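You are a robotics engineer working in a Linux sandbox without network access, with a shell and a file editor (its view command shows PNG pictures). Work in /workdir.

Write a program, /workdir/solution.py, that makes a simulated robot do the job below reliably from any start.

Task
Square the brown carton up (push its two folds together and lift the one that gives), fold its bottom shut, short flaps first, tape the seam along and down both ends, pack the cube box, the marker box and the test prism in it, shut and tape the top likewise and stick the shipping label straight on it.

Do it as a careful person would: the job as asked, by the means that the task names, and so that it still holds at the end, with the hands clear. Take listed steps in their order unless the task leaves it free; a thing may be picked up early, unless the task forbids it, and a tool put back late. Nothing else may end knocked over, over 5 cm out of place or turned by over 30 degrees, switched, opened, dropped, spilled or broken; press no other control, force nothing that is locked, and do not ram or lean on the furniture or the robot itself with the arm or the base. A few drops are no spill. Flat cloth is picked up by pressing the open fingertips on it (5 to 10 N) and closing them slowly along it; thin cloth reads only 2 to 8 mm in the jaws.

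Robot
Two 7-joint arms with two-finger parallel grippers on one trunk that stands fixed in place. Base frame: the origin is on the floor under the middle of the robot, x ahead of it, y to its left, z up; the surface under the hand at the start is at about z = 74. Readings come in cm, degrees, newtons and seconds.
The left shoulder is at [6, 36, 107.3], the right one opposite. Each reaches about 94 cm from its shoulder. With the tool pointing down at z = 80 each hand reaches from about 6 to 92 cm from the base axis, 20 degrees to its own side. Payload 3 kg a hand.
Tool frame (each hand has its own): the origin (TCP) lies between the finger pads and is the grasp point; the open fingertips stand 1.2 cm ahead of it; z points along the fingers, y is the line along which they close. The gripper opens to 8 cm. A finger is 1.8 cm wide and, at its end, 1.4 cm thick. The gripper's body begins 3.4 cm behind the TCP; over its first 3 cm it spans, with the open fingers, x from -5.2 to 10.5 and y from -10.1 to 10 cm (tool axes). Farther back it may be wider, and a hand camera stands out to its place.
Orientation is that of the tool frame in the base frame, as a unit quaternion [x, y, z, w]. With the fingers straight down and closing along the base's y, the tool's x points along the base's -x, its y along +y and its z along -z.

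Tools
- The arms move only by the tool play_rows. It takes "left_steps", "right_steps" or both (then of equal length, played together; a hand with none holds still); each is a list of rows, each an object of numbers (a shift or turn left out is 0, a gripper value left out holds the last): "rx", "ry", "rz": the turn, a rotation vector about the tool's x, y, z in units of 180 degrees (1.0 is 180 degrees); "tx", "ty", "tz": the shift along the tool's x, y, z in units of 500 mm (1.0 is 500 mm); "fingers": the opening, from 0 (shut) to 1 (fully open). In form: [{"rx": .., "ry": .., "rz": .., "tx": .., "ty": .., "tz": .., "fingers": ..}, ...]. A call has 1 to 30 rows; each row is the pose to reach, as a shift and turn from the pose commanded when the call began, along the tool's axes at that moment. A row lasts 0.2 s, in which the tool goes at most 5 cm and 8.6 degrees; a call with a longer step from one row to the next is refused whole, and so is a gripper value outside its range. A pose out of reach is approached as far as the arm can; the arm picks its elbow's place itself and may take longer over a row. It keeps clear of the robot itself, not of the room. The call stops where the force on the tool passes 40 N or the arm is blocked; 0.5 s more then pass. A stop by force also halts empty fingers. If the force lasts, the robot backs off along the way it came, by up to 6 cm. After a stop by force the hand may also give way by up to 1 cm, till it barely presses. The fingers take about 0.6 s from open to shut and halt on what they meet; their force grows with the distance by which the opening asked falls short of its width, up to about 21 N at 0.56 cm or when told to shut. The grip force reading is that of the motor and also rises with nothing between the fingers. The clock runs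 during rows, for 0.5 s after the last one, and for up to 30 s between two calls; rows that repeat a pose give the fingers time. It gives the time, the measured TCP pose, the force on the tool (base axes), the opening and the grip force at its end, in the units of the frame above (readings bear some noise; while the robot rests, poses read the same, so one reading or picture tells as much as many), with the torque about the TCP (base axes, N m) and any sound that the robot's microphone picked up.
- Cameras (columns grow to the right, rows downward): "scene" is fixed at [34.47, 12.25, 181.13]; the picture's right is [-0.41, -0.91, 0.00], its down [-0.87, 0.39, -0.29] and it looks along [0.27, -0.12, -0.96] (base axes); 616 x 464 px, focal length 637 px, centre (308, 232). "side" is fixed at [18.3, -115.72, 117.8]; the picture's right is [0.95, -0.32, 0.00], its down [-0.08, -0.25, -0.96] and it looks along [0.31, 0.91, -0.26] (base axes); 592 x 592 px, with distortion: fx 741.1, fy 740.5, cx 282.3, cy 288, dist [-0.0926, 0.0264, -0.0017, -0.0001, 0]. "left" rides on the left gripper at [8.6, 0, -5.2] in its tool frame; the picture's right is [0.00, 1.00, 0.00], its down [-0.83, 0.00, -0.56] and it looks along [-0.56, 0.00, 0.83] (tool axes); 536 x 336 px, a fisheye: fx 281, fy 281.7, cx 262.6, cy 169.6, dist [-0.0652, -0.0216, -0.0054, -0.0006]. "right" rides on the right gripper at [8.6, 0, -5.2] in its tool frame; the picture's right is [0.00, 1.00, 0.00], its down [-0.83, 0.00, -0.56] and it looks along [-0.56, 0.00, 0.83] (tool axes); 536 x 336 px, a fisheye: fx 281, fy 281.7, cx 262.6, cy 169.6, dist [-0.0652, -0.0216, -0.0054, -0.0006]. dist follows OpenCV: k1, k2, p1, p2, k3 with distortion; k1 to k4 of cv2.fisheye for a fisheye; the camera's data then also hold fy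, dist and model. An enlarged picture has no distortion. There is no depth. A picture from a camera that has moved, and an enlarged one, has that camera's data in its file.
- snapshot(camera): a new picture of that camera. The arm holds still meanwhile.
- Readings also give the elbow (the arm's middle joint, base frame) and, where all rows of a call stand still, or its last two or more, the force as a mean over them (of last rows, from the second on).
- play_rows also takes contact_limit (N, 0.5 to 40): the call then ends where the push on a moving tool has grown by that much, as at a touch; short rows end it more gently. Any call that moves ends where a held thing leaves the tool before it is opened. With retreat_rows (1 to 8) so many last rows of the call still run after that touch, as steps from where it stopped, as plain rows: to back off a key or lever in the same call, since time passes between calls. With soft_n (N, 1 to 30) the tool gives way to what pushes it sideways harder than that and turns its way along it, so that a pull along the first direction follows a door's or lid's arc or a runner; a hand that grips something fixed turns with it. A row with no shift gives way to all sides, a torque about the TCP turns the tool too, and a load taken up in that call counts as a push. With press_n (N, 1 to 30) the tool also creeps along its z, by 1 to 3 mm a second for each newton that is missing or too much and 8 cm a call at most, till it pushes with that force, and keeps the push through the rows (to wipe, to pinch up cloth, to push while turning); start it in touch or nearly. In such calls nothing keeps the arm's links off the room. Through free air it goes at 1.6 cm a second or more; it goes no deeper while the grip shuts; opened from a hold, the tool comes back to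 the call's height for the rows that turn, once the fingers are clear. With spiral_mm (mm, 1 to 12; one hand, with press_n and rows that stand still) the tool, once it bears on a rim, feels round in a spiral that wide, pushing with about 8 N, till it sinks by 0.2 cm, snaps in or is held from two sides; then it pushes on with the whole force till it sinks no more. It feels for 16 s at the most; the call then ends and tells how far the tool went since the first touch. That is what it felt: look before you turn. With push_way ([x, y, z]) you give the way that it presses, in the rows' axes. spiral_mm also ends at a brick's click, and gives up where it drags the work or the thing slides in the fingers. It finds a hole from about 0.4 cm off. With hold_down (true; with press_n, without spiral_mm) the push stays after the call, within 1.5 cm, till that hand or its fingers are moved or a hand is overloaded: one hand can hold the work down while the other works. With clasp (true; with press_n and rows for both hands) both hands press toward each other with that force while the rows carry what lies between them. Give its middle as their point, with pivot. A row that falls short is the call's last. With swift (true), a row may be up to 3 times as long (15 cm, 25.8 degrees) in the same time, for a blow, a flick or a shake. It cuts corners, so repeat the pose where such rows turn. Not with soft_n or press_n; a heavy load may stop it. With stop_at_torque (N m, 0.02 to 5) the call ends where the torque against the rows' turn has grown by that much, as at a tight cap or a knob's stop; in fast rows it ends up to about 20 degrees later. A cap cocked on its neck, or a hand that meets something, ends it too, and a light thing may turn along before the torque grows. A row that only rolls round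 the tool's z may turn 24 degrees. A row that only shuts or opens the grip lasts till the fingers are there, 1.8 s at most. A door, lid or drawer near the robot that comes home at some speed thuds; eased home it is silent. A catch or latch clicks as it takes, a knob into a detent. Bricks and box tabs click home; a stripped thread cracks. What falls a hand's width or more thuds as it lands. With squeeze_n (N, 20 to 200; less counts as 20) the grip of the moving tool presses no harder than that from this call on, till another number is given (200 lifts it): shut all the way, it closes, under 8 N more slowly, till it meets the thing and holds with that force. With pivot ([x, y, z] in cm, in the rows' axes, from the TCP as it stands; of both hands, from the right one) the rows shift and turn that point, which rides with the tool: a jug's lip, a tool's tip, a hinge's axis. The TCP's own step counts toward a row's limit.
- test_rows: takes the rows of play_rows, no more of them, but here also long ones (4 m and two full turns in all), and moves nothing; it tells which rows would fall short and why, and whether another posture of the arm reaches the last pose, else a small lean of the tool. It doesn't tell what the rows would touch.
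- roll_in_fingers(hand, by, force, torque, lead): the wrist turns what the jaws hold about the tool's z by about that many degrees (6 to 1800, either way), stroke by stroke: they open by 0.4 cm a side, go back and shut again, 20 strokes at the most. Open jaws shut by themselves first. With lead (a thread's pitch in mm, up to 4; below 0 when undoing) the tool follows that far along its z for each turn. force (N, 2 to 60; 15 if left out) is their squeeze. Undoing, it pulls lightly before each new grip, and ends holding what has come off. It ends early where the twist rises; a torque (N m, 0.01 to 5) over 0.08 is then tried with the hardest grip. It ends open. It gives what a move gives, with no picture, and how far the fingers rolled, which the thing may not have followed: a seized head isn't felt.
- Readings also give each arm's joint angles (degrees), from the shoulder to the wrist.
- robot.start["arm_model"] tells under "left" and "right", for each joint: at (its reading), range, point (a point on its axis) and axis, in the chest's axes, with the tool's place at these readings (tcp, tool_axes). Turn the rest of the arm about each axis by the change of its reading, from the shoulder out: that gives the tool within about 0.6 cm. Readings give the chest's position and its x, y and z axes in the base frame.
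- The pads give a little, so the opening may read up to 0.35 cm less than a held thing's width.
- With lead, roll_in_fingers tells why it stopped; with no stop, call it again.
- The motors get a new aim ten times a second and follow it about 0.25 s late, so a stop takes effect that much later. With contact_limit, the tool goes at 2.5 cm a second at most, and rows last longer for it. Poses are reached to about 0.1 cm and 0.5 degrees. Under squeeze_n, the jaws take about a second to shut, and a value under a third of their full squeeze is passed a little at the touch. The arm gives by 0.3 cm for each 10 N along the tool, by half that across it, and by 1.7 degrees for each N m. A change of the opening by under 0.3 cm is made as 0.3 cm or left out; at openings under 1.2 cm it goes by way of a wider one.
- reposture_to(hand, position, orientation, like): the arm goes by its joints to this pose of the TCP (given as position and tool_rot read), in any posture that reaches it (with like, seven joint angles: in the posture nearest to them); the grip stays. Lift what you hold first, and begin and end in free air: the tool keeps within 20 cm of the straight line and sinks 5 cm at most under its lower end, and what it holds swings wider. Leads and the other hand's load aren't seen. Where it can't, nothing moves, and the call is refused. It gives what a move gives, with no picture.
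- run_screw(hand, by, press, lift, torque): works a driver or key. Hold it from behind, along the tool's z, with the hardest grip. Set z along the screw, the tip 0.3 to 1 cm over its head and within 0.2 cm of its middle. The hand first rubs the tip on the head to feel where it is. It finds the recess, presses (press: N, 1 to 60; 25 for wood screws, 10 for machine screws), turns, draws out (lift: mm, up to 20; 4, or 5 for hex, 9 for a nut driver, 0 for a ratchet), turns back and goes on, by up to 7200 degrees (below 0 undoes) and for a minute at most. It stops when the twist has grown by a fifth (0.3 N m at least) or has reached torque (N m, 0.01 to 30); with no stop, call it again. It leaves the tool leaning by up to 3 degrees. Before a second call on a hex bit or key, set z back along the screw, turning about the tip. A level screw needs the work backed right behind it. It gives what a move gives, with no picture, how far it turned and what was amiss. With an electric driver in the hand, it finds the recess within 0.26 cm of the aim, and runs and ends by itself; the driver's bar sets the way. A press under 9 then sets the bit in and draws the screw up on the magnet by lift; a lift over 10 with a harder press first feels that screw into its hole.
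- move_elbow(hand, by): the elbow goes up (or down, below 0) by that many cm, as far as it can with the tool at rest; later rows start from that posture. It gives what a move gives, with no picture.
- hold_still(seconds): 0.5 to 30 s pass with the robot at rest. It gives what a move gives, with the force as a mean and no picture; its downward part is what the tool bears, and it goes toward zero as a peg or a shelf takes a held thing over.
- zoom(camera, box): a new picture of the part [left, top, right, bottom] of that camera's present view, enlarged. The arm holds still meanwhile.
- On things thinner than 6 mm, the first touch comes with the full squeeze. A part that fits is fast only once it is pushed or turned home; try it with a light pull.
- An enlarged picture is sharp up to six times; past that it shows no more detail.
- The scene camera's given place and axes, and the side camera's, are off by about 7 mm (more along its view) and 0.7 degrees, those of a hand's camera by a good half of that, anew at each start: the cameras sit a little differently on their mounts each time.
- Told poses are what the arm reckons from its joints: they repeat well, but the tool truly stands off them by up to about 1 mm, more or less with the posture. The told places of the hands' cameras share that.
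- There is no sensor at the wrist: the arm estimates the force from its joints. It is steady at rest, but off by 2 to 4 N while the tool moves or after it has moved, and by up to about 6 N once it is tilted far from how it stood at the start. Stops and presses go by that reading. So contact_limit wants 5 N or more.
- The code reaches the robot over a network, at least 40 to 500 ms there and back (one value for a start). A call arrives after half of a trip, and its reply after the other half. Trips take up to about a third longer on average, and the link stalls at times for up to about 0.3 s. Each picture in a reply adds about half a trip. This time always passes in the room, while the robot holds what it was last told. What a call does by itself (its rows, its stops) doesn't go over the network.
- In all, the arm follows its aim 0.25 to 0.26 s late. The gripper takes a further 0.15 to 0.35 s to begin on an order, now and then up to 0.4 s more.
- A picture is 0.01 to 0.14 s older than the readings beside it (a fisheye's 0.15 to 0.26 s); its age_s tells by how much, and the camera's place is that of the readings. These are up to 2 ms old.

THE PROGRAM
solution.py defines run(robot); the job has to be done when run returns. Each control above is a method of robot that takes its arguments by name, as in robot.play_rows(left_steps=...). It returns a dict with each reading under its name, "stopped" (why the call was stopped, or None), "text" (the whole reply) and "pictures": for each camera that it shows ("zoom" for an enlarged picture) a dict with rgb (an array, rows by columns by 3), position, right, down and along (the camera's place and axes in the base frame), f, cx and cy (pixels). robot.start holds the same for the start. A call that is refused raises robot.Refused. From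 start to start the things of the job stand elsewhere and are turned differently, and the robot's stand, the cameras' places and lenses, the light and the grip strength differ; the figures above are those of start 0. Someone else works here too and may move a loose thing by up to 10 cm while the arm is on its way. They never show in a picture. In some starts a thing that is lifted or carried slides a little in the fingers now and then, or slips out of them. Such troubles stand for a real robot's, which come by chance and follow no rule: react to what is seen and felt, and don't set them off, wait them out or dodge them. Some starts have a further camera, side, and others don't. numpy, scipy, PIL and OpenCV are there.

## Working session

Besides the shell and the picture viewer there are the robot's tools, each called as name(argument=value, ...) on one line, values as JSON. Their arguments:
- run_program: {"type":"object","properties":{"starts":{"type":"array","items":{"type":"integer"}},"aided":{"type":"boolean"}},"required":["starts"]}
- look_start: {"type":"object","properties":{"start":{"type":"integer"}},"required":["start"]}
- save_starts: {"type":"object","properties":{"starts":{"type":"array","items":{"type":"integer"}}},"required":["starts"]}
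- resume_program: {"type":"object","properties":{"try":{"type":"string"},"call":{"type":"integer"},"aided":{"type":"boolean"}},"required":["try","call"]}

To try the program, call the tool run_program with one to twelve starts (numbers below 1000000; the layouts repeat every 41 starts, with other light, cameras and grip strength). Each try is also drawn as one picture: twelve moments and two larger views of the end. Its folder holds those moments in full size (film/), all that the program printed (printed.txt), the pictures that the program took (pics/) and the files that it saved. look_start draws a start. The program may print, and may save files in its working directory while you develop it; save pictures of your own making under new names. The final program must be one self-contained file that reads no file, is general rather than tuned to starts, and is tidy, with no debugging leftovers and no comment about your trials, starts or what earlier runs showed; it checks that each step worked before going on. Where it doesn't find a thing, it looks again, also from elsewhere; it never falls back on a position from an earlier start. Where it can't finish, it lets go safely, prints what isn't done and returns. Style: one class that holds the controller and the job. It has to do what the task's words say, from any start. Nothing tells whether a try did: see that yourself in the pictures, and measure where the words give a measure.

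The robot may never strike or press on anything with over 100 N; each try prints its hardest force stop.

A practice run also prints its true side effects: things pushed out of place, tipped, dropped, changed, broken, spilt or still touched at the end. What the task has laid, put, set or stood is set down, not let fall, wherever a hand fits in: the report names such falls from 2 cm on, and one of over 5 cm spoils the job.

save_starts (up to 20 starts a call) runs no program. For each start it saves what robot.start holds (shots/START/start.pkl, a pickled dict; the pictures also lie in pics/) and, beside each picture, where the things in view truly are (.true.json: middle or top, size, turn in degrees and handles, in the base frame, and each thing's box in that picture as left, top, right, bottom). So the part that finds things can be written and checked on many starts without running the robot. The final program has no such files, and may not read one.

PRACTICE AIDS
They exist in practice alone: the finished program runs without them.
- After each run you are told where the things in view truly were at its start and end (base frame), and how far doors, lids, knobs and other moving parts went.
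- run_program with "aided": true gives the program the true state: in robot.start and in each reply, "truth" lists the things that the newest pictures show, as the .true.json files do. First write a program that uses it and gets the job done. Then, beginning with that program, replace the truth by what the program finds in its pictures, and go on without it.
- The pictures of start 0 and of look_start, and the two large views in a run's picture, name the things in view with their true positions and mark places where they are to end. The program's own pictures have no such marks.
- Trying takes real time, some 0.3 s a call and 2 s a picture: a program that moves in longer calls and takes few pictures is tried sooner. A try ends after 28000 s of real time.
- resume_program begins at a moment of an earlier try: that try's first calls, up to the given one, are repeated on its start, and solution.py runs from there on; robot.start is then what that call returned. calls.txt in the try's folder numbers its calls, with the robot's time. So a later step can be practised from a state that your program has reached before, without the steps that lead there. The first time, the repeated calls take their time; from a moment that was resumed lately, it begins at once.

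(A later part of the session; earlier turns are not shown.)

View /workdir/v/a.png

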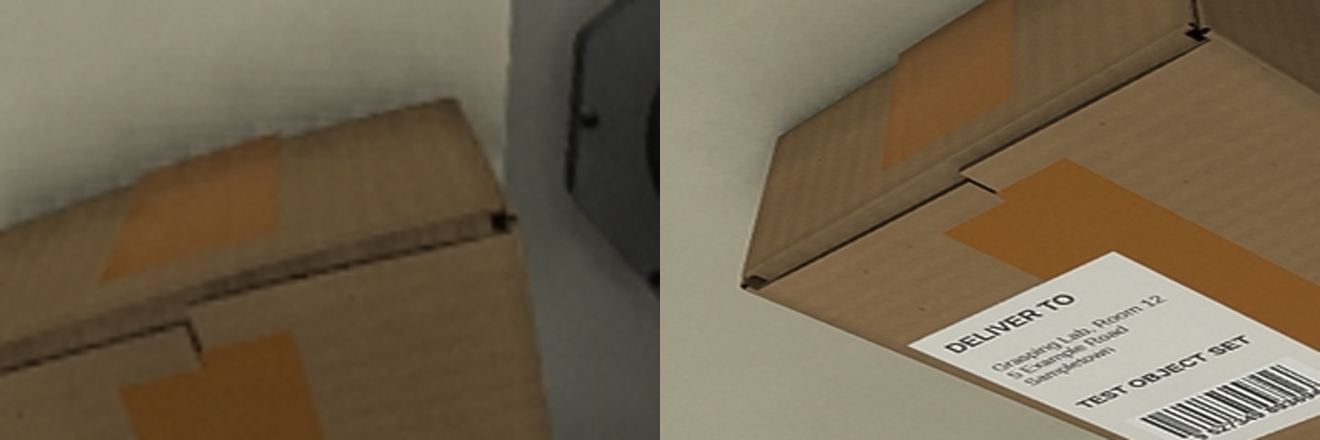

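```bash
cd /workdir; cmp solution.py old/final_098.py && echo same; wc -l solution.py; ls; cat src/g_tape.py
```

```text
same
2407 solution.py
__pycache__
aid.py
dev.py
dry.py
e1.py
e2.py
ed.py
endpics.py
ex0.py
ex1.py
ex2.py
ex3.py
fl.py
fz.py
gn.py
gs.py
gs2.py
kp.py
ks.py
lay.py
lib.py
lint.py
mk
mont.py
old
ortho.py
pics
plan.py
pr1.py
pr2.py
pr3.py
pr4.py
pv.py
runs
shots
slow.py
solution.py
sq.py
src
st.py
start0
su.py
sv.py
sw.py
t1.py
t2.py
t3.py
t4.py
t5.py
t6.py
t7.py
t8.py
tab.json
v
vt.py
wrap.py
x1.py
x10.py
x11.py
x12.py
x13.py
x14.py
x15.py
x16.py
x17.py
x18.py
x19.py
x2.py
x3.py
x4.py
x5.py
x6.py
x7.py
x8.py
x9.py
    # ------------------------------------------------------------ the tape gun

    @staticmethod
    def at_gun(gun):
        """The tool's pose when it holds the gun that lies at that place."""
        return gun.at + GUN_LEVEL * Z + gun.axes @ GUN_GRIP[0], gun.axes @ GUN_GRIP[1]

    def over_gun(self, gun):
        return shifted(self.at_gun(gun), 9 * Z)

    def look_at_gun(self):
        """The gun's place, if it lies right side up near where it was."""
        above = self.at_gun(self.gun)
        from_afar = above[0] + (-20, 0, 28), frame(leaning(X, -15), x=-X)
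        self.prepare(self.first_in_reach([{"right": [shifted(above, 22 * Z), shifted(above, 10 * Z), above]},
                                          {"right": [from_afar]}]))
        self.grip(right=8)
        gun = self.find_gun([self.picture("right")])
        if gun and gun.score > 0.7 and np.linalg.norm(gun.at - self.gun.at) < 14:
            self.note_gun(gun)
            return gun
        return None

    def grasp_gun(self, then):
        """Take the lying gun by its handle; gives the list of moves that suits best, of those from then(gun)."""
        grasp, choices = self.at_gun(self.gun), then(self.gun)
        down = [(*shifted(grasp, 12 * Z), 5.5), (*grasp, 5.5)]
        self.carry("right", None, gun_balls(GUN_GRIP))
        try:
            best = self.prepare(*(joined({"right": down}, *moves) for moves in choices))
        finally:
            self.carry("right")
        self.move(step=2, right=down)
        self.grip(right=0)
        if abs(self.opening("right") - 2.15) > 0.4:
            raise Stopped("the tape gun is not in the hand")
        return choices[best]

    def release_gun(self, gun):
        self.carry("right")
        self.grip(right=5.5)
        self.note_gun(gun)
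        self.try_move(step=2.5, rest=0, right=[shifted(self.aim["right"], 9 * Z)])

    def gun_place(self):
        """Where the gun waits: at the table's right end, nose toward the robot, so that it only has to be tipped up."""
        return place(min(self.near_edge + 26, 75), max(self.right_end + 15, -58), -165)

    def out_of_reach(self, roll, paths):
        """Whether the gun's roll lies far out, and the right arm can follow none of these paths with ease."""
        return (np.linalg.norm((roll - self.arm["right"].point[1])[:2]) > 64
                and min(self.plan(right=path)[0] for path in paths) > 14)

    def pull_gun(self, roll):
        """Press the shut fingers on the gun's roll and draw it toward the table's near right corner."""
        back = unit((self.arm["right"].point[1] - roll) * (1, 1, 0))
        shift = 10 * unit(vec(self.near_edge + 8, self.right_end + 20, roll[2]) - roll)

        def path(lean):
            axes = frame(leaning(back, lean), x=-back)
            tip = roll - axes @ (-0.9, 0, TIP)
            return [(tip + by, axes, 0) for by in (14 * Z + 5 * back, 6 * Z, 1.5 * Z, 1.5 * Z + shift)]

        choices = [{"right": path(lean)} for lean in (25, 40)]
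        poses = choices[self.prepare(*choices)]["right"]
        self.move(step=2, right=poses[:2])
        self.try_move(step=0.2, rest=0, options={"contact_limit": 7}, right=poses[2:3])
        pressed = shifted(self.aim["right"], -0.3 * Z)
        self.move(step=0.8, right=[pressed, shifted(pressed, shift), shifted(pressed, shift + 10 * Z)])
        self.note_gun(place(*(self.gun.at + shift)[:2], self.gun.yaw))

    def slide_gun(self, goal):
        """Slide the gun to the goal; it is turned, about its roll, at the end of its way that is farther right."""
        def then(gun):
            ends = [each.at + each.axes @ GUN_BALANCE for each in (gun, goal)]
            pivot, least = min(ends, key=lambda end: end[1]), wrap(goal.yaw - gun.yaw)
            turns = [gun.yaw + np.linspace(0, by, 13) for by in (least, least - 360 * np.sign(least)) if abs(by) < 270]
            ways = [[place(*(pivot - turn(Z, yaw) @ GUN_BALANCE)[:2], yaw) for yaw in yaws] + [goal] for yaws in turns]
            return [[{"right": [self.at_gun(spot) for spot in way]}, {"right": [self.over_gun(goal)]}] for way in ways]

        roll = self.gun.at + self.gun.axes @ GUN_ROLL.mean(0)
        if self.out_of_reach(roll, ([self.at_gun(self.gun), *moves[0]["right"]] for moves in then(self.gun))):
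            return self.pull_gun(roll)
        slide, _ = self.grasp_gun(then)
        self.move(step=2, swing=5, **slide)
        self.release_gun(goal)

    def search_gun(self):
        """Look all over the table for the gun; gives the middle of its handle, the way to its nose, and the views."""
        x = self.near_edge + 12
        views = self.lookout_views()
        for hand, y in (("right", -55), ("right", -35), ("left", 20), ("right", -10)):
            views += self.views_from_above(hand, [vec(x, y, TABLE + 40)])
            found = self.find_handle(views)
            if found:
                break
        else:
            raise RuntimeError("the tape gun is not to be seen on the table")
        above = vec(*found[0][:2], max(found[0][2] + 24, TABLE + 32))
        close = self.views_from_above("right", [above + by for by in ((-6, -13, 0), (-22, 0, 0), (-6, 13, 0))])
        return (*(self.find_handle(views + close) or found), close)

    def lay_down_hanging_gun(self, left, on_edge):
        """Lay the gun, which hangs by its butt, on free table, with the tool's y to its left (1) or right (-1).

        A gun that was taken on its edge comes down on its roll, and is then rolled over to the right.
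        """
        middle, start = vec(min(self.near_edge + 19, 66), self.right_end + 21, TABLE), self.aim["right"]

        def path(yaw, length=28.0):
            way, side = turn(Z, yaw)[:, 0], turn(Z, yaw)[:, 1]
            axes = frame(leaning(-way, 0 if on_edge else 25), y=left * side)
            nose = middle + 14 * way + 6 * on_edge * side
            line = np.linspace(start[0] * (1, 1, 0) + TABLE * Z, nose, 12)
            clear = next((h for h in (3, 10, 23)
                          if min(distance_to(line + Z * (h + 6), box).min() for box in self.boxes()) > 6), 31)
            top, end = Z * max(TABLE + 29 + clear, start[0][2]), 8.1 if on_edge else GUN_LEVEL
            arc = [(nose - way * length * cos(a) + Z * (end + (length - end) * sin(a)), axes)
                   for a in range(90, -1, -6)]
            rim = nose - way * length - 2.7 * side
            arc += [(rim + turn(way, a) @ (arc[-1][0] - rim), turn(way, a) @ axes) for a in (14, 28, 42)] * on_edge
            return [start, (start[0] * (1, 1, 0) + top, start[1]), (nose * (1, 1, 0) + top, axes),
                    (nose + 32 * Z, axes), *arc]

        def lying(yaw):
            return place(*(middle - turn(Z, yaw) @ GUN_BALANCE)[:2], yaw)

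        yaw = min(range(0, 360, 45), key=lambda yaw: self.plan({"right": 0}, right=path(yaw))[0]
                  + self.plan(right=[self.at_gun(lying(yaw))])[0]
                  + min(hand_gap(path(yaw), self.boxes()) - 2, 0) ** 2 * 10)
        self.move(step=2.5, right=path(yaw)[1:4])
        self.try_move(step=0.3, rest=0, options={"contact_limit": 7}, right=path(yaw, 22)[4:5])
        self.move(step=1.5, swing=5, right=path(yaw, self.pose("right")[0][2] - TABLE)[5:])
        self.carry("right")
        self.grip(right=7)
        self.withdraw(step=1, right=-6 * self.aim["right"][1][:, 2])
        self.release_gun(lying(yaw))

    def fetch_gun(self):
        """Find the fallen gun; unless it lies well, lift it by its butt and lay it right side up on the right."""
        self.things.pop("tape gun", None)
        middle, along, views = self.search_gun()
        way, butt, lying = unit(along * (1, 1, 0)), middle - 4 * along, self.find_gun(views)
        if lying and lying.score > 0.7 and 3 < np.linalg.norm(lying.at - self.gun.at) < 14:
            return self.note_gun(lying)
        butt[2] = max(butt[2], TABLE + 2)
        self.things["tape gun"] = [block(middle + 16 * along, frame(along, x=Z), (10, 16, 19))]
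        ways = [[(butt - 10 * axes[:, 2] + 8 * Z, axes, 7.5), (butt - 5 * axes[:, 2], axes, 7.5), (butt, axes, 7.5),
                 (butt + 5 * way + 29 * Z, frame(leaning(-way, lean / 2), x=axes[:, 0]))]
                for lean in (20, 0, -20) for axes in (frame(leaning(-way, lean), x=camera * way) for camera in (1, -1))]
        room = [min(hand_gap(poses[:3], self.boxes()), 1) for poses in ways]
        ways = [poses for poses, gap in zip(ways, room) if gap > max(room) - 1]
        roll = middle + GUN_ROLL[:, 0].mean() * along
        if self.out_of_reach(roll, ways):
            return self.pull_gun(roll)
        poses = ways[self.prepare(*({"right": poses} for poses in ways))]
        self.move(step=2, right=poses[:2])
        self.try_move(step=0.5, options={"contact_limit": 10}, right=poses[2:3])
        self.grip(right=0)
        if not 1.7 < self.opening("right") < 4:
            raise Stopped("the tape gun is not in the hand")
        on_edge = self.opening("right") > 2.7
        left = np.sign(poses[2][1][:, 1] @ np.cross(Z, way)) * (1 if on_edge or lying and lying.score > 0.7 else -1)
        self.carry("right", "tape gun", [((0, 0, z), 5) for z in (10, 17, 24)])
        self.move(step=1.5, right=poses[3:])
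        self.lay_down_hanging_gun(left, on_edge)

    def bring_gun_to(self, goal):
        for _ in range(8):
            gun = self.look_at_gun()
            if gun is None:
                self.attempt(self.fetch_gun)
            elif np.linalg.norm(gun.at - goal.at) > 2.5 or abs(wrap(gun.yaw - goal.yaw)) > 12:
                self.attempt(self.slide_gun, goal)
            else:
                return
            if self.held["right"]:
                self.attempt(self.lay_down_hanging_gun, 1, False)
        raise RuntimeError("the tape gun could not be moved")

    def gun_slide(self):
        """How far the held gun has slid out along its handle, by where the hand's camera sees its red parts."""
        view, (position, axes) = self.picture("right"), self.pose("right")
        red = colour_mask(view, "red")

        def overlap(slide):
            handle, hub, roll = (
                outline(view, [position + (part + (slide, 0, -GUN_LEVEL) - GUN_GRIP[0]) @ GUN_GRIP[1] @ axes.T])[0]
                for part in (*GUN_RED, GUN_ROLL))
            drawn = np.maximum(hub, handle * (1 - roll))
            return (drawn * red).sum() / (np.maximum(drawn, red).sum() + 1)

        slide = max(np.arange(0, 10, 0.25), key=overlap)
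        return slide if overlap(slide) > 0.3 else 0.0

    def raising(self, gun, slide=0.0):
        """The tool's poses that stand the lying gun on its nose, which slides on the table toward the carton."""
        nose = vec(ROLLER[0] + 1.1, ROLLER[1], -GUN_LEVEL)
        start, poses = gun.at + gun.axes @ (*nose[:2], 0), []
        spot = self.carton.at + 22 * self.carton.u + GUN_LEVEL * self.carton.v
        for share in np.linspace(0, 1, 17):
            pitch = share ** 2
            axes = turn(Z, gun.yaw + wrap(self.carton.yaw - 90 - gun.yaw) * share) @ turn(Y, 90 * pitch)
            at = start + (spot - start) * share + Z * (0.1 * (share > 0) + 3 * max(0, pitch - 0.6))
            poses.append((at + axes @ (GUN_GRIP[0] - slide * X - nose), axes @ GUN_GRIP[1]))
        return poses

    def take_gun(self):
        """Hold the long flaps shut with the left hand, and tip the gun up with the right."""
        parts = self.taping_parts()
        self.grasp_gun(lambda gun: [[parts["close"], {"right": self.raising(gun)}, *list(parts.values())[1:]]])
        self.move(step=0.8, **parts["close"])
        self.move(step=0.4, **parts["hold"])
        if self.force("left")[2] > 21:
            raise Stopped("the long flaps do not close")
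        self.carry("right", "tape gun", gun_balls(GUN_GRIP))
        self.move(step=2, swing=5, rest=0, right=self.raising(self.gun))

    def lay_gun_down(self, over_carton=True):
        goal = self.gun_place()
        way = self.raising(goal, self.gun_slide())[::-1]
        way.insert(0, shifted(way[0], Z * (hinge_height(self.lower) + 3) * over_carton))
        self.swing_elbow("right", {"right": way})
        if self.plan({"right": 0}, right=[self.aim["right"], *way])[0] > 60:
            self.prepare({"right": way})
        self.move(step=3, rest=0, right=way[:2])
        self.move(step=2, swing=5, right=way[2:])
        self.release_gun(goal)

    def roller_at(self, along, height, tilt):
        """The tool's pose with the roller that far along the seam and over the top; tilt leans the handle forward."""
        way = -self.carton.u
        x, y = -Z * cos(tilt) - way * sin(tilt), Z * sin(tilt) - way * cos(tilt)
        axes = np.column_stack([x, y, np.cross(x, y)])
        roller = self.hinge() + way * along + Z * (CARD + height)
        return roller + axes @ (GUN_GRIP[0] - ROLLER), axes @ GUN_GRIP[1]

    def straddle(self, along, height, opening):
        """The left fingertips over both long flaps, that far along the seam."""
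        way = -self.carton.u
        return self.hinge() + way * along + Z * (CARD + height + TIP), frame(leaning(way, 5), x=way), opening

    def taping_parts(self, sink=0.0, firm=0.0):
        """The moves of a pass of tape, by name.

        `sink` is how much lower than reckoned the roller meets the top, `firm` how much deeper it aims into the card.
        """
        r, edge = ROLLER_RADIUS, LENGTH / 2 + CARD
        wall, top, first, second = edge + r, r - 0.4 - firm / 3, -edge - r + 0.9 + firm, edge + r - 1.15 - firm

        def gun(*points):
            return {"right": [self.roller_at(along, height - sink, tilt) for along, height, tilt in points]}

        def hold(*points):
            return {"left": [self.straddle(*point) for point in points]}

        def aside(height, out):
            u, v = self.carton.u, self.carton.v
            axes = turn(v, -45) @ frame(leaning(v, 36), x=v)
            corner = axes @ (0.9, 1.4 * np.sign(-axes[2, 1]), TIP)
            return self.hinge() - 8 * u + v * (7 + out) + Z * (CARD + height) - corner, axes, 0

        return {
            "close": hold((9.3, 10, 8), (9.3, 5, 8), (9.3, 2, 7.5), (9.3, 0.3, 5)),
            "hold": hold((9.3, -0.8, 5)),
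            "come": gun((-wall - 3, -5.8, -30), (-wall - 1.2, -5.8, -47)),
            "first end": gun((first, -5.8, -47), (first, -0.5, -47), (-wall + 0.7, r + 0.6, -47)),
            "over": gun((-wall + 1, r + 0.7, -3), (-10.4, r + 0.7, -3)),
            "touch": gun((-10.4, r - 1.2, -3)),
            "set in": gun((-10.4, top, -3), (-7.5, top, -3)),
            "first half": gun((-7.5, top, -3), (0.5, top, -3)),
            "change": {"left": [self.straddle(10.5, 3, 5), shifted(self.straddle(15, 5, 0), 10 * self.carton.v),
                                aside(4, 4), aside(1, 0)]},
            "steady": {"left": [aside(-1.05, 0)]},
            "second half": gun((0.5, top, -3), (10, top, -3)),
            "round": gun((11, r - 0.3, 3),
                         *((edge + (r - 0.5) * sin(a), (r - 0.5) * cos(a), a * 76 / 90) for a in (30, 60, 90))),
            "second end": gun((second, -0.5, 76), (second, -5.3, 76)),
            "cut": gun((wall - 0.6, -5, 60), (wall - 0.6, -4.5, 42), (wall - 0.3, -4.5, 34)),
            "leave": gun((wall + 3, -4, 34), (wall + 6, 5, 20)),
            "let go": {"left": [aside(4, 3), aside(12, 6)]},
            "back": gun((0, 5, 0), (-22, 5, 0)),
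        }

    def roll_on(self, name, sink, back):
        """Lay a stretch of tape; unless the tape is heard to run, go back by those moves and press harder."""
        for firm in (0, 0.5, 1):
            self.sounds.clear()
            self.move(step=0.55, swing=4, **self.taping_parts(sink, firm)[name])
            if "rip" in self.sounds:
                return
            self.move(step=1, swing=4,
                      right=[self.roller_at(along, height - sink, tilt) for along, height, tilt in back])
        raise Stopped(f"the tape does not take on the {name}")

    def lay_tape(self):
        """One pass: up the first end, along the seam and down the other end, where the tape is cut."""
        parts, wall, clear = self.taping_parts(), LENGTH / 2 + CARD + ROLLER_RADIUS + 1, ROLLER_RADIUS + 0.5
        moves = list(parts.values())

        def play(*moves):
            for name, step in moves:
                self.move(step=step, swing=4, **parts[name])

        def press_lacking():
            return np.clip((8.5 - self.force("right")[2] + weight) * GIVE, -0.15, 0.3)

        self.swing_elbow("right", *moves[2:5])
        for pose in parts["come"]["right"]:
            self.move(step=2, swing=4, right=[pose])
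            if self.gun_slide() > 1:
                self.lay_gun_down(over_carton=False)
                raise Stopped("the tape gun has slid in the hand")
        self.roll_on("first end", 0, [(-wall, clear, -47), (-wall, -5.8, -47)])
        play(("over", 0.6))
        self.swing_elbow("right", *moves[5:])
        weight = self.force("right")[2]
        self.try_move(step=0.12, rest=0, options={"contact_limit": 7}, **parts["touch"])
        sink = self.roller_at(-10.4, ROLLER_RADIUS - 0.2, -3)[0][2] - self.pose("right")[0][2]
        parts = self.taping_parts(sink)
        play(("hold", 0.4), ("set in", 0.55))
        sink += press_lacking()
        self.roll_on("first half", sink, [(0.5, clear, -3), (-7.5, clear, -3)])
        sink += press_lacking()
        parts = self.taping_parts(sink)
        play(("change", 2), ("steady", 0.4))
        self.roll_on("second half", sink, [(10, clear, -3), (0.5, clear, -3)])
        play(("round", 0.6))
        self.roll_on("second end", sink, [(wall, -5.3, 76), (wall, 0, 76)])
        play(("cut", 0.5), ("leave", 1.5), ("let go", 3), ("back", 3))

    def turn_seam_to(self, yaw):
        for _ in range(3):
            if abs(yaw - self.carton.yaw) < 4:
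                return
            self.attempt(self.swivel, yaw)
            self.look_at_upright(self.lower, self.carton.flaps)

    def face_gun_arm(self):
        """Turn the seam across the right arm's reach, which is the only way that the arm can follow it."""
        self.turn_seam_to(heading(self.carton.at - self.arm["right"].point[1]) - 96)

    def bare_stretches(self):
        """How many spots along the seam and down its ends look like the bare card beside them."""
        carton, top, bare = self.carton, self.hinge() + CARD * Z, 0
        for hand, end in zip(HANDS, (-1, 1)):
            out = end * carton.u
            self.prepare(*({hand: [(top + 13 * side + 17 * Z, frame(leaning(side, 5), x=side))]}
                           for side in (turn(Z, by) @ out for by in (0, -15, 15))))
            self.grip(**{hand: 8})
            view = self.picture(hand)
            spots = [top + out * along for along in np.arange(0, 10.5, 2)]
            spots += [top + out * (LENGTH / 2 + CARD) - Z * down for down in (1.3, 3.3)]
            pixels = project(view, np.array([[spot + carton.v * v for v in (-0.8, 0, 0.8, -6, -5, 5, 6)]
                                             for spot in spots]))
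            red, blue, light = (np.median(tone[:, 3:], axis=1) - np.median(tone[:, :3], axis=1)
                                for tone in (sample(tone, pixels) for tone in view.tones))
            bare += np.sum(np.hypot(red - blue, light) < 0.08)
        return bare

    def tape(self):
        """Tape the seam and look the tape over; a pass that leaves a gap is followed by another."""
        for _ in range(5):
            self.face_gun_arm()
            if min(self.carton.flaps[::2]) < 36:
                self.turn_seam_to(STATION_YAW)
                self.fold_long_flaps()
                self.face_gun_arm()
            self.bring_gun_to(self.gun_place())
            laid = self.attempt(self.take_gun) and self.attempt(self.lay_tape)
            if not (self.held["right"] and self.attempt(self.lay_gun_down)):
                if self.held["right"]:
                    self.attempt(self.lay_gun_down)
                self.bring_gun_to(self.gun_place())
            if min(self.look_at_upright(self.lower, SHUT, FOLDED).flaps[::2]) > 80 and self.bare_stretches() <= laid:
                return
        raise RuntimeError("the tape does not cover the seam and its ends")
```

```bash
cd /workdir; nproc; ls -d runs/09[4-8]* | head -30; for d in runs/098*/*/ runs/098*/; do [ -f $d/printed.txt ] && echo $d $(stat -c '%y' $d/printed.txt | cut -c12-19) $(ls -t $d/pics | tail -1 | xargs -I{} stat -c '%y' $d/pics/{} | cut -c12-19); done; cat src/y_run.py; grep -n "def attempt" -A22 src/*.py; grep -n "def prepare" -A28 src/c_robot.py
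```

```text
2
runs/094_start127
runs/094_start132
runs/094_start133
runs/094_start138
runs/094_start139
runs/094_start142
runs/094_start143
runs/094_start156
runs/094_start158
runs/094_start161
runs/094_start169
runs/094_start181
runs/095_start169
runs/096_start169
runs/097_start169
runs/098_start144
runs/098_start145
runs/098_start146
runs/098_start147
runs/098_start148
runs/098_start149
runs/098_start150
runs/098_start152
runs/098_start153
runs/098_start157
runs/098_start159
runs/098_start160
runs/098_start144/ 09:55:07 00:00:00
runs/098_start145/ 10:02:39 00:00:00
runs/098_start146/ 10:06:58 00:00:00
runs/098_start147/ 09:57:35 00:00:00
runs/098_start148/ 10:00:00 00:00:00
runs/098_start149/ 09:55:34 00:00:00
runs/098_start150/ 09:58:31 00:00:00
runs/098_start152/ 09:55:30 00:00:00
runs/098_start153/ 09:52:05 00:00:00
runs/098_start157/ 10:01:10 00:00:00
runs/098_start159/ 09:57:20 00:00:00
runs/098_start160/ 09:57:31 00:00:00

    # ------------------------------------------------------------ the job

    def put_back(self, hand):
        """Set what the hand holds down where it was taken."""
        if self.held[hand]:
            pose = self.taken_at[hand]
            self.prepare({hand: [shifted(pose, 14 * Z), pose]})
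            self.try_move(step=0.5, options={"contact_limit": 8}, **{hand: [pose]})
            self.carry(hand)
            self.grip(**{hand: min(self.opening(hand) + 2.5, 8)})
            self.back_off()

    def tidy_up(self):
        """Put the gun back where it lay, and take the hands away."""
        if self.gun_home:
            self.bring_gun_to(self.gun_home)
            self.go_to_lookouts()

    def give_up(self):
        for action in (self.back_off, lambda: self.put_back("left"), lambda: self.put_back("right"), self.tidy_up):
            with suppress(RuntimeError, self.robot.Refused):
                action()

    def steps(self):
        return {
            "find the things": self.survey,
            "make room": self.make_room,
            "square the carton up": self.square_up,
            "stand it bottom up": lambda: self.stand_up(OPEN),
            "spread the bottom's long flaps": self.spread_long_flaps,
            "fold the bottom's short flaps": self.fold_short_flaps,
            "fold the bottom's long flaps": self.fold_long_flaps,
            "tape the bottom": self.tape,
            "turn the carton over": self.turn_over,
            "pack it": self.pack,
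            "fold the top's short flaps": self.fold_short_flaps,
            "fold the top's long flaps": self.fold_long_flaps,
            "tape the top": self.tape,
            "stick the label on": self.put_label_on,
            "put the tape gun back": self.tidy_up,
        }

    def run(self):
        steps = self.steps()
        for number, step in enumerate(steps.values()):
            try:
                step()
            except (RuntimeError, self.robot.Refused) as trouble:
                self.give_up()
                print(f"Stopped, as {trouble}. Not done: {'; '.join(list(steps)[number:])}.")
                return
        print("The carton is packed, taped and labelled.")


def run(robot):
    CartonJob(robot).run()
src/c_robot.py:88:    def attempt(self, action, *arguments, **named):
src/c_robot.py-89-        """Do an action; if it is stopped, take the hands clear. Tells whether it ran to its end."""
src/c_robot.py-90-        try:
src/c_robot.py-91-            action(*arguments, **named)
src/c_robot.py-92-        except Stopped:
src/c_robot.py-93-            self.back_off()
src/c_robot.py-94-            return False
src/c_robot.py-95-        return True
src/c_robot.py-96-
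src/c_robot.py-97-    def back_off(self):
src/c_robot.py-98-        """Draw the hands back along their fingers, and up; a thing that slips out meanwhile is looked for later."""
src/c_robot.py-99-        for hand in HANDS[::-1]:
src/c_robot.py-100-            position, axes = self.aim[hand]
src/c_robot.py-101-            back, clear = position - 3 * axes[:, 2], TABLE + (38 if self.held[hand] == "tape gun" else 27)
src/c_robot.py-102-            with suppress(Stopped):
src/c_robot.py-103-                if self.held[hand] is None and self.now[hand + "_gripper_force"] > 5:
src/c_robot.py-104-                    self.try_move(**{hand: [(position, axes, min(self.opening(hand) + 2.5, 8))]})
src/c_robot.py-105-                if position[2] < clear:
src/c_robot.py-106-                    self.try_move(step=1.5, **{hand: [(back, axes), (back + Z * max(clear - back[2], 0), axes)]})
src/c_robot.py-107-
src/c_robot.py-108-    def row(self, hand, position, axes, opening=None):
src/c_robot.py-109-        start, start_axes = self.aim[hand]
src/c_robot.py-110-        shift = start_axes.T @ (position - start) / 50
205:    def prepare(self, *choices):
206-        """Bring the hands to the start of the best of these sets of paths; gives its number."""
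207-        for _ in range(4):
208-            plans = [self.plan(**paths) for paths in choices]
209-            best = int(np.argmin([cost for cost, _ in plans]))
210-            cost, traces = plans[best]
211-            if cost > 60:
212-                raise RuntimeError("the arms have no posture for the next move")
213-            if len(traces) == 1:
214-                (hand, trace), = traces.items()
215-                if self.room_gap(hand, trace, past_other=True).min() < min(3, self.room_gap(hand, trace).min()):
216-                    self.retire(other(hand))
217-            if self.travel({hand: trace[0] for hand, trace in traces.items()}):
218-                self.aim.update({hand: self.pose(hand) for hand in traces})
219-                return best
220-        raise RuntimeError("an arm finds no clear way")
221-
222-    def first_in_reach(self, choices):
223-        """The first of these sets of paths that the arms follow with ease, or else the best."""
224-        costs = []
225-        for paths in choices:
226-            costs.append(self.plan(**paths)[0])
227-            if costs[-1] < 20:
228-                break
229-        return choices[int(np.argmin(costs))]
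230-
231-    def swing_elbow(self, hand, *moves):
232-        """With the tool at rest, raise or lower the elbow to where the arm makes the coming moves best."""
233-        arm = self.arm[hand]
```

```bash
cd /workdir; grep -n "def swivel" -A40 src/*.py | cut -d- -f3- ; grep -n "STATION" src/*.py; grep -n "    def " src/[d-f]*.py src/[h-x]*.py | cut -c1-150
```

```text
src/f_fold.py:136:    def swivel(self, yaw):
        """Turn the standing carton on the spot, between the open fingers of both hands at its end walls."""
        carton, hinge = self.carton, self.hinge()

        def path(end):
            def pose(turned, off):
                out = end * turn(Z, turned)[:, 0]
                axes = frame(leaning(out, 22), x=out)
                return hinge - 2 * Z + out * (LENGTH / 2 + CARD + off) - axes @ (-0.9, 0, TIP), axes, 8

            return [shifted(pose(carton.yaw, 4), 9 * Z), pose(carton.yaw, 1.5),
                    *(pose(a, -0.15) for a in np.linspace(carton.yaw, yaw, 9)),
                    pose(yaw, 1.5), shifted(pose(yaw, 4), 9 * Z)]

        paths = {"left": path(-1), "right": path(1)}
        self.prepare(paths)
        self.move(step=2, **stretch(paths, 0, 2))
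        self.move(step=0.6, **stretch(paths, 2, -1))
        self.note_carton(place(*carton.at[:2], yaw), carton.shape)
        self.move(step=2, **stretch(paths, -1, None))
src/a_head.py:23:STATION_YAW = -40.0  # heading of the seam while the carton is folded and packed
src/d_look.py:370:        self.station = place(max(55, self.near_edge + 15), -10, STATION_YAW)
src/e_square.py:23:        self.station = min((place(x, y, STATION_YAW) for x in rows for y in range(-19, -4, 2)), key=cost)
src/g_tape.py:366:                self.turn_seam_to(STATION_YAW)
src/d_look.py:4:    def view_of(picture):
src/d_look.py:11:    def camera_of(self, hand, picture):
src/d_look.py:19:    def corrected(view, error):
src/d_look.py:25:    def picture(self, hand, point=None, radius=None):
src/d_look.py:41:    def develop(self, hand, picture):
src/d_look.py:70:    def table_colour(view):
src/d_look.py:81:    def filled_mask(view, colours, gap):
src/d_look.py:88:    def search(self, views, name, shape, colours, area, yaws, near=None):
src/d_look.py:109:            def model(values, _=None):
src/d_look.py:112:            def score(values):
src/d_look.py:124:    def on_table(self, spots):
src/d_look.py:128:    def without_others(self, view, name):
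src/d_look.py:139:    def find_table(self, views):
src/d_look.py:147:        def first_off(part, axis, candidates, values):
src/d_look.py:156:    def find_leaflet(self, views):
src/d_look.py:176:    def find_label(self, views):
src/d_look.py:185:    def find_item(self, views, name):
src/d_look.py:189:    def find_gun(self, views):
src/d_look.py:209:    def find_handle(self, views):
src/d_look.py:211:        def axes_of(values):
src/d_look.py:214:        def model(values, _=None):
src/d_look.py:217:        def red_round(point):
src/d_look.py:239:    def find_flat_carton(self, views):
src/d_look.py:252:    def note_leaflet(self, leaflet):
src/d_look.py:257:    def note_label(self, label):
src/d_look.py:263:    def note_item(self, name, item):
src/d_look.py:267:    def note_gun(self, gun):
src/d_look.py:271:    def note_carton(self, carton, solids):
src/d_look.py:277:    def lookout_views(self, target=None, radius=None):
src/d_look.py:283:    def views_from_above(self, hand, positions):
src/d_look.py:294:    def calibrate(self, views, flat):
src/d_look.py:298:        def model(values, view):
src/d_look.py:311:    def fit_carton(self, views, shape, extras, spread, wide):
src/d_look.py:322:        def fitted(start, size):
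src/d_look.py:335:    def look_at_carton(self, shape, extras, spread):
src/d_look.py:347:    def look_at_lying(self, *openings, far=OPEN):
src/d_look.py:350:    def look_at_upright(self, lower, *uppers):
src/d_look.py:355:    def seen(look, *arguments, **named):
src/d_look.py:361:    def survey(self):
src/d_look.py:363:        def views_from(x, left_y, right_y, lean):
src/e_square.py:3:    def footprint_gap(self, spot, low, high, boxes):
src/e_square.py:9:    def choose_station(self):
src/e_square.py:13:        def cost(spot):
src/e_square.py:25:    def squaring_cost(self, flat, boxes):
src/e_square.py:35:    def best_flat_place(self, boxes):
src/e_square.py:40:        def between(goal, share):
src/e_square.py:44:        def cost(goal):
src/e_square.py:58:    def make_room(self):
src/e_square.py:72:    def drag_flat(self, way):
src/e_square.py:74:        def path(along, across, camera):
src/e_square.py:94:    def backstop(flat, lean):
src/e_square.py:100:    def cradle(flat, opening):
src/e_square.py:108:    def square_up(self):
src/e_square.py:119:    def open_walls(self):
src/e_square.py:150:    def clasp_paths(start, goal, roll, tilts):
src/e_square.py:164:            def pose(share, lift, off):
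src/e_square.py:175:    def clasp(self, goals, shape_then, roll, tilts):
src/e_square.py:191:    def standing_paths(self, lying, far):
src/e_square.py:198:        def path(dip, camera):
src/e_square.py:199:            def pose(share, lift):
src/e_square.py:212:    def pinch_and_stand(self, far):
src/e_square.py:224:    def place_to_stand_up(self, far):
src/e_square.py:236:    def turn_lying(self, yaw):
src/e_square.py:239:    def stand_up(self, far):
src/e_square.py:256:    def turn_over(self):
src/f_fold.py:3:    def hinge(self):
src/f_fold.py:7:    def work_on_flaps(self, action, wanted, flaps, trouble):
src/f_fold.py:18:    def at_long_flaps(self, path, leans):
src/f_fold.py:23:    def splay(self):
src/f_fold.py:27:        def path(flap, leans):
src/f_fold.py:30:            def pose(angle, reach=6.5, inset=0.0):
src/f_fold.py:47:    def spread_long_flaps(self):
src/f_fold.py:50:    def fold_short_flap(self, end):
src/f_fold.py:56:        def pose(angle, reach, offset, opening=0.0, press=0.15):
src/f_fold.py:61:        def by_edge(angle):
src/f_fold.py:66:        def by_face(angle):
src/f_fold.py:88:    def fold_short_flaps(self):
src/f_fold.py:94:    def sweep_long_flaps(self):
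src/f_fold.py:98:        def path(flap, leans):
src/f_fold.py:101:            def pose(angle, off=0.0):
src/f_fold.py:123:    def fold_long_flaps(self):
src/f_fold.py:136:    def swivel(self, yaw):
src/f_fold.py:140:        def path(end):
src/f_fold.py:141:            def pose(turned, off):
src/h_pack.py:5:    def at_item(name, item, end):
src/h_pack.py:9:    def ways_to_take(self, name, item, margin):
src/h_pack.py:20:    def way_to_free_place(self, name):
src/h_pack.py:36:    def drag_item(self, name, way):
src/h_pack.py:40:        def path(yaw, lean):
src/h_pack.py:41:            def pose(spot, back, up):
src/h_pack.py:60:    def in_carton(self, along, height, roll=0.0):
src/h_pack.py:70:    def look_for_item(self, name):
src/h_pack.py:81:    def hover_over_item(self, name):
src/h_pack.py:107:    def take_item(self, name):
src/h_pack.py:120:    def carton_has_moved(self):
src/h_pack.py:127:    def hover_over_carton(self, path):
src/h_pack.py:134:    def pushing(self):
src/h_pack.py:138:    def push_to_end(self):
src/h_pack.py:146:    def clear_middle(self):
src/h_pack.py:153:    def stow_item(self, name, check):
src/h_pack.py:171:    def lies_in_carton(self, name):
src/h_pack.py:181:    def pack_item(self, name):
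src/h_pack.py:194:    def pack(self):
src/i_label.py:5:    def label_poses(label, level, camera, points):
src/i_label.py:17:    def label_place(self):
src/i_label.py:21:    def peeling(self, camera, dip, off):
src/i_label.py:29:    def laying(self, camera):
src/i_label.py:34:    def look_at_feeder(self):
src/i_label.py:43:    def take_label(self):
src/i_label.py:63:    def dab(self, along, height, opening, lean=0.0):
src/i_label.py:69:    def stick_label(self):
src/i_label.py:83:    def press_label(self):
src/i_label.py:91:    def label_skew(self):
src/i_label.py:104:    def put_label_on(self):
```

```bash
cd /workdir; python - <<'E'
import glob,os,time,collections
R=collections.defaultdict(list)
for d in glob.glob('runs/0[7-9]*'):
    try: R[d[5:8]].append((os.stat(d+'/printed.txt').st_mtime, sum(1 for _ in open(d+'/calls.txt'))))
    except Exception as e: pass
prev=None
for k in sorted(R):
    t=[a for a,_ in R[k]]
    print(k,len(t),'calls',max(b for _,b in R[k]),'first',time.strftime('%H:%M',time.gmtime(min(t))),'last',time.strftime('%H:%M',time.gmtime(max(t))),'since prev', prev and round((max(t)-prev)/60))
    prev=max(t)
E
grep -ln "bare" *.py | head; ls runs/098_start159/pics | tail -14; cat runs/098_start159/pics/$(ls runs/098_start159/pics | grep json | tail -3 | head -1); sed -n 1,68p src/d_look.py; sed -n 256,280p src/e_square.py; sed -n 170,190p src/e_square.py
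```

```text
070 1 calls 386 first 20:15 last 20:15 since prev None
071 4 calls 611 first 20:41 last 21:22 since prev 67
072 1 calls 418 first 21:53 last 21:53 since prev 31
073 4 calls 598 first 22:21 last 22:55 since prev 63
074 1 calls 88 first 23:07 last 23:07 since prev 11
075 1 calls 92 first 23:17 last 23:17 since prev 10
076 1 calls 142 first 23:28 last 23:28 since prev 11
077 8 calls 552 first 23:42 last 00:10 since prev 43
078 1 calls 53 first 00:18 last 00:18 since prev 7
079 1 calls 71 first 00:19 last 00:19 since prev 2
080 12 calls 641 first 00:51 last 01:19 since prev 60
081 12 calls 644 first 01:59 last 02:08 since prev 49
082 12 calls 559 first 03:00 last 03:06 since prev 58
084 12 calls 654 first 04:08 last 04:20 since prev 74
085 1 calls 511 first 04:53 last 04:53 since prev 33
086 1 calls 484 first 05:00 last 05:00 since prev 7
087 1 calls 484 first 05:03 last 05:03 since prev 3
088 1 calls 520 first 05:09 last 05:09 since prev 6
089 1 calls 472 first 05:48 last 05:48 since prev 38
090 1 calls 485 first 06:04 last 06:04 since prev 16
091 2 calls 44 first 06:11 last 06:11 since prev 8
092 12 calls 586 first 06:43 last 07:12 since prev 61
093 6 calls 427 first 07:49 last 07:56 since prev 43
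094 12 calls 606 first 08:43 last 08:50 since prev 55
095 1 calls 139 first 09:01 last 09:01 since prev 11
096 1 calls 158 first 09:12 last 09:12 since prev 11
097 1 calls 148 first 09:15 last 09:15 since prev 3
098 12 calls 675 first 09:52 last 10:06 since prev 51
aid.py
dry.py
solution.py
567_left.json
567_left.png
599_zoom.json
599_zoom.png
600_zoom.json
600_zoom.png
603_zoom.json
603_zoom.png
604_zoom.json
604_zoom.png
607_right.json
607_right.png
620_right.json
620_right.png
{"position": [38.58, -41.87, 119.02], "right": [-0.8515, 0.5244, 0.0031], "down": [0.3896, 0.6287, 0.673], "along": [0.351, 0.5743, -0.7396], "f": 649.7, "cx": 221.3, "cy": 193.6, "age_s": 0.206}    # ------------------------------------------------------------ seeing

    @staticmethod
    def view_of(picture):
        dist = vec(*picture["dist"]) if picture.get("model") == "fisheye" else None
        return SimpleNamespace(position=vec(*picture["position"]), rgb=np.ascontiguousarray(picture["rgb"]), dist=dist,
                               axes=np.column_stack([unit(picture[key]) for key in ("right", "down", "along")]),
                               focal=vec(picture["f"], picture.get("fy", picture["f"])),
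                               centre=vec(picture["cx"], picture["cy"]))

    def camera_of(self, hand, picture):
        """A hand's camera in its tool frame, with the table's colour and the error of its mount, both still unknown."""
        view, (position, axes) = self.view_of(picture), self.pose(hand)
        view.position, view.axes = axes.T @ (view.position - position), axes.T @ view.axes
        view.table, view.error = None, np.zeros(6)
        return view

    @staticmethod
    def corrected(view, error):
        """The view of a camera that sits off its told place by a shift (cm) and a turn (degrees) in the tool frame."""
        twist = Rotation.from_rotvec(np.radians(view.tool @ error[3:])).as_matrix()
        return SimpleNamespace(**{**vars(view), "position": view.position + view.tool @ error[:3],
                                  "axes": twist @ view.axes})

    def picture(self, hand, point=None, radius=None):
        """A view from a hand's camera: all of it, or the ball of that radius round the point, enlarged."""
        camera, (position, axes) = self.camera[hand], self.pose(hand)
        box = None
        if radius:
            local = axes.T @ (point - position)
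            size = vec(*camera.rgb.shape[1::-1])
            half = size / size[1] * camera.focal[0] * np.arctan(radius / np.linalg.norm(local - camera.position))
            middle = np.clip(project(camera, local), half, size - half)
            box = [int(v) for v in (*(middle - half), *(middle + half))] if half[1] < 0.35 * size[1] else None
        if box:
            picture = self.call("zoom", camera=hand, box=box)["pictures"]["zoom"]
        else:
            picture = self.call("snapshot", camera=hand)["pictures"][hand]
        return self.develop(hand, picture)

    def develop(self, hand, picture):
        """Add the tones to a picture, and the part of it that the robot, or an item in its hand, hides."""
        camera, view = self.camera[hand], self.view_of(picture)
        position, view.tool = self.pose(hand)
        view.hand = hand
        view = self.corrected(view, camera.error)
        hidden = np.zeros(view.rgb.shape[:2], np.uint8)
        if view.dist is not None:
            hidden[:] = 1
            cv2.circle(hidden, np.int32(view.centre).tolist(), int(0.9 * view.focal[0]), 0, -1)
        inner = self.opening(hand) / 2 - 0.2
        for side in (1, -1):
            for low, high in (((-1.2, inner, -1.5), (1.2, inner + 2.2, 1.5)),
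                              ((-1.6, inner + 0.6, -3.6), (1.6, inner + 3.6, -0.5)),
                              ((-3, 0, -6), (3, 10.3, -3.2))):
                pixels = project(view, position + cuboid(low, high) * (1, side, 1) @ view.tool.T)
                cv2.fillConvexPoly(hidden, cv2.convexHull(np.int32(np.clip(pixels, -5000, 5000))), 1)
        balls = {each: list(zip(arm_balls(arm, self.joints(each)), arm.radius)) for each, arm in self.arm.items()}
        for ball, radius in balls[other(hand)] + balls[hand][-8:] * (self.held[hand] in ITEMS):
            if unit(ball - view.position) @ view.axes[:, 2] > 0.3:
                rim = disc(0, 0, radius + 1, 0) @ frame(ball - view.position, x=view.axes[:, 0]).T + ball
                cv2.fillConvexPoly(hidden, np.int32(np.clip(project(view, rim), -5000, 5000)), 1)
        view.hidden = hidden.astype(np.float32)
        if camera.table is None:
            camera.table = self.table_colour(view)
        view.tones = tones(view.rgb, camera.table)
        return view

    def turn_over(self):
        """Lay the carton on its side, taped end away from the right hand, and stand it on that end."""
        for _ in range(3):
            x, y, _ = self.station.at
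            goals = [place(min(x, max(58, self.near_edge + 13)), min(y, -14), yaw) for yaw in (-35, -50, -68)]
            self.attempt(self.clasp, goals, lying_shape(90, SHUT), 90, ((25, 78),))
            if self.seen(self.look_at_lying, 90, far=SHUT):
                return self.stand_up(SHUT)
            self.look_at_upright(OPEN, SHUT)
        raise RuntimeError("the carton could not be turned over")
            paths[hand] = [shifted(pose(0, 0, 2), 7 * Z), pose(0, 0, 1.5), pose(0, 0, 0.7), pose(0, 0, -SQUEEZE),
                           *(pose(share, up, -SQUEEZE) for share in np.linspace(0, 1, 13)),
                           pose(1, 0, -SQUEEZE), pose(1, 0, 1.2), shifted(pose(1, 0, 2), 7 * Z)]
        return paths

    def clasp(self, goals, shape_then, roll, tilts):
        """Take the carton to whichever of the goals suits the arms best."""
        start = self.carton
        choices = [(goal, self.clasp_paths(start, goal, roll, pair)) for goal in goals for pair in tilts]
        goal, paths = choices[self.prepare(*(paths for _, paths in choices))]
        self.move(step=2, **stretch(paths, 0, 3))
        before = self.force("left") - self.force("right")
        self.move(step=0.3, rest=3, **stretch(paths, 3, 4))
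        if (self.force("left") - self.force("right") - before) @ start.u > -6:
            raise Stopped("the hands did not meet the carton")
        self.move(step=1.2, swing=4, **stretch(paths, 4, -3))
        self.move(step=0.3, **stretch(paths, -3, -2))
        self.move(step=0.6, rest=0, **stretch(paths, -2, -1))
        self.note_carton(place(*goal.at[:2], goal.yaw), shape_then)
        self.move(step=2.5, rest=0, **stretch(paths, -1, None))
```

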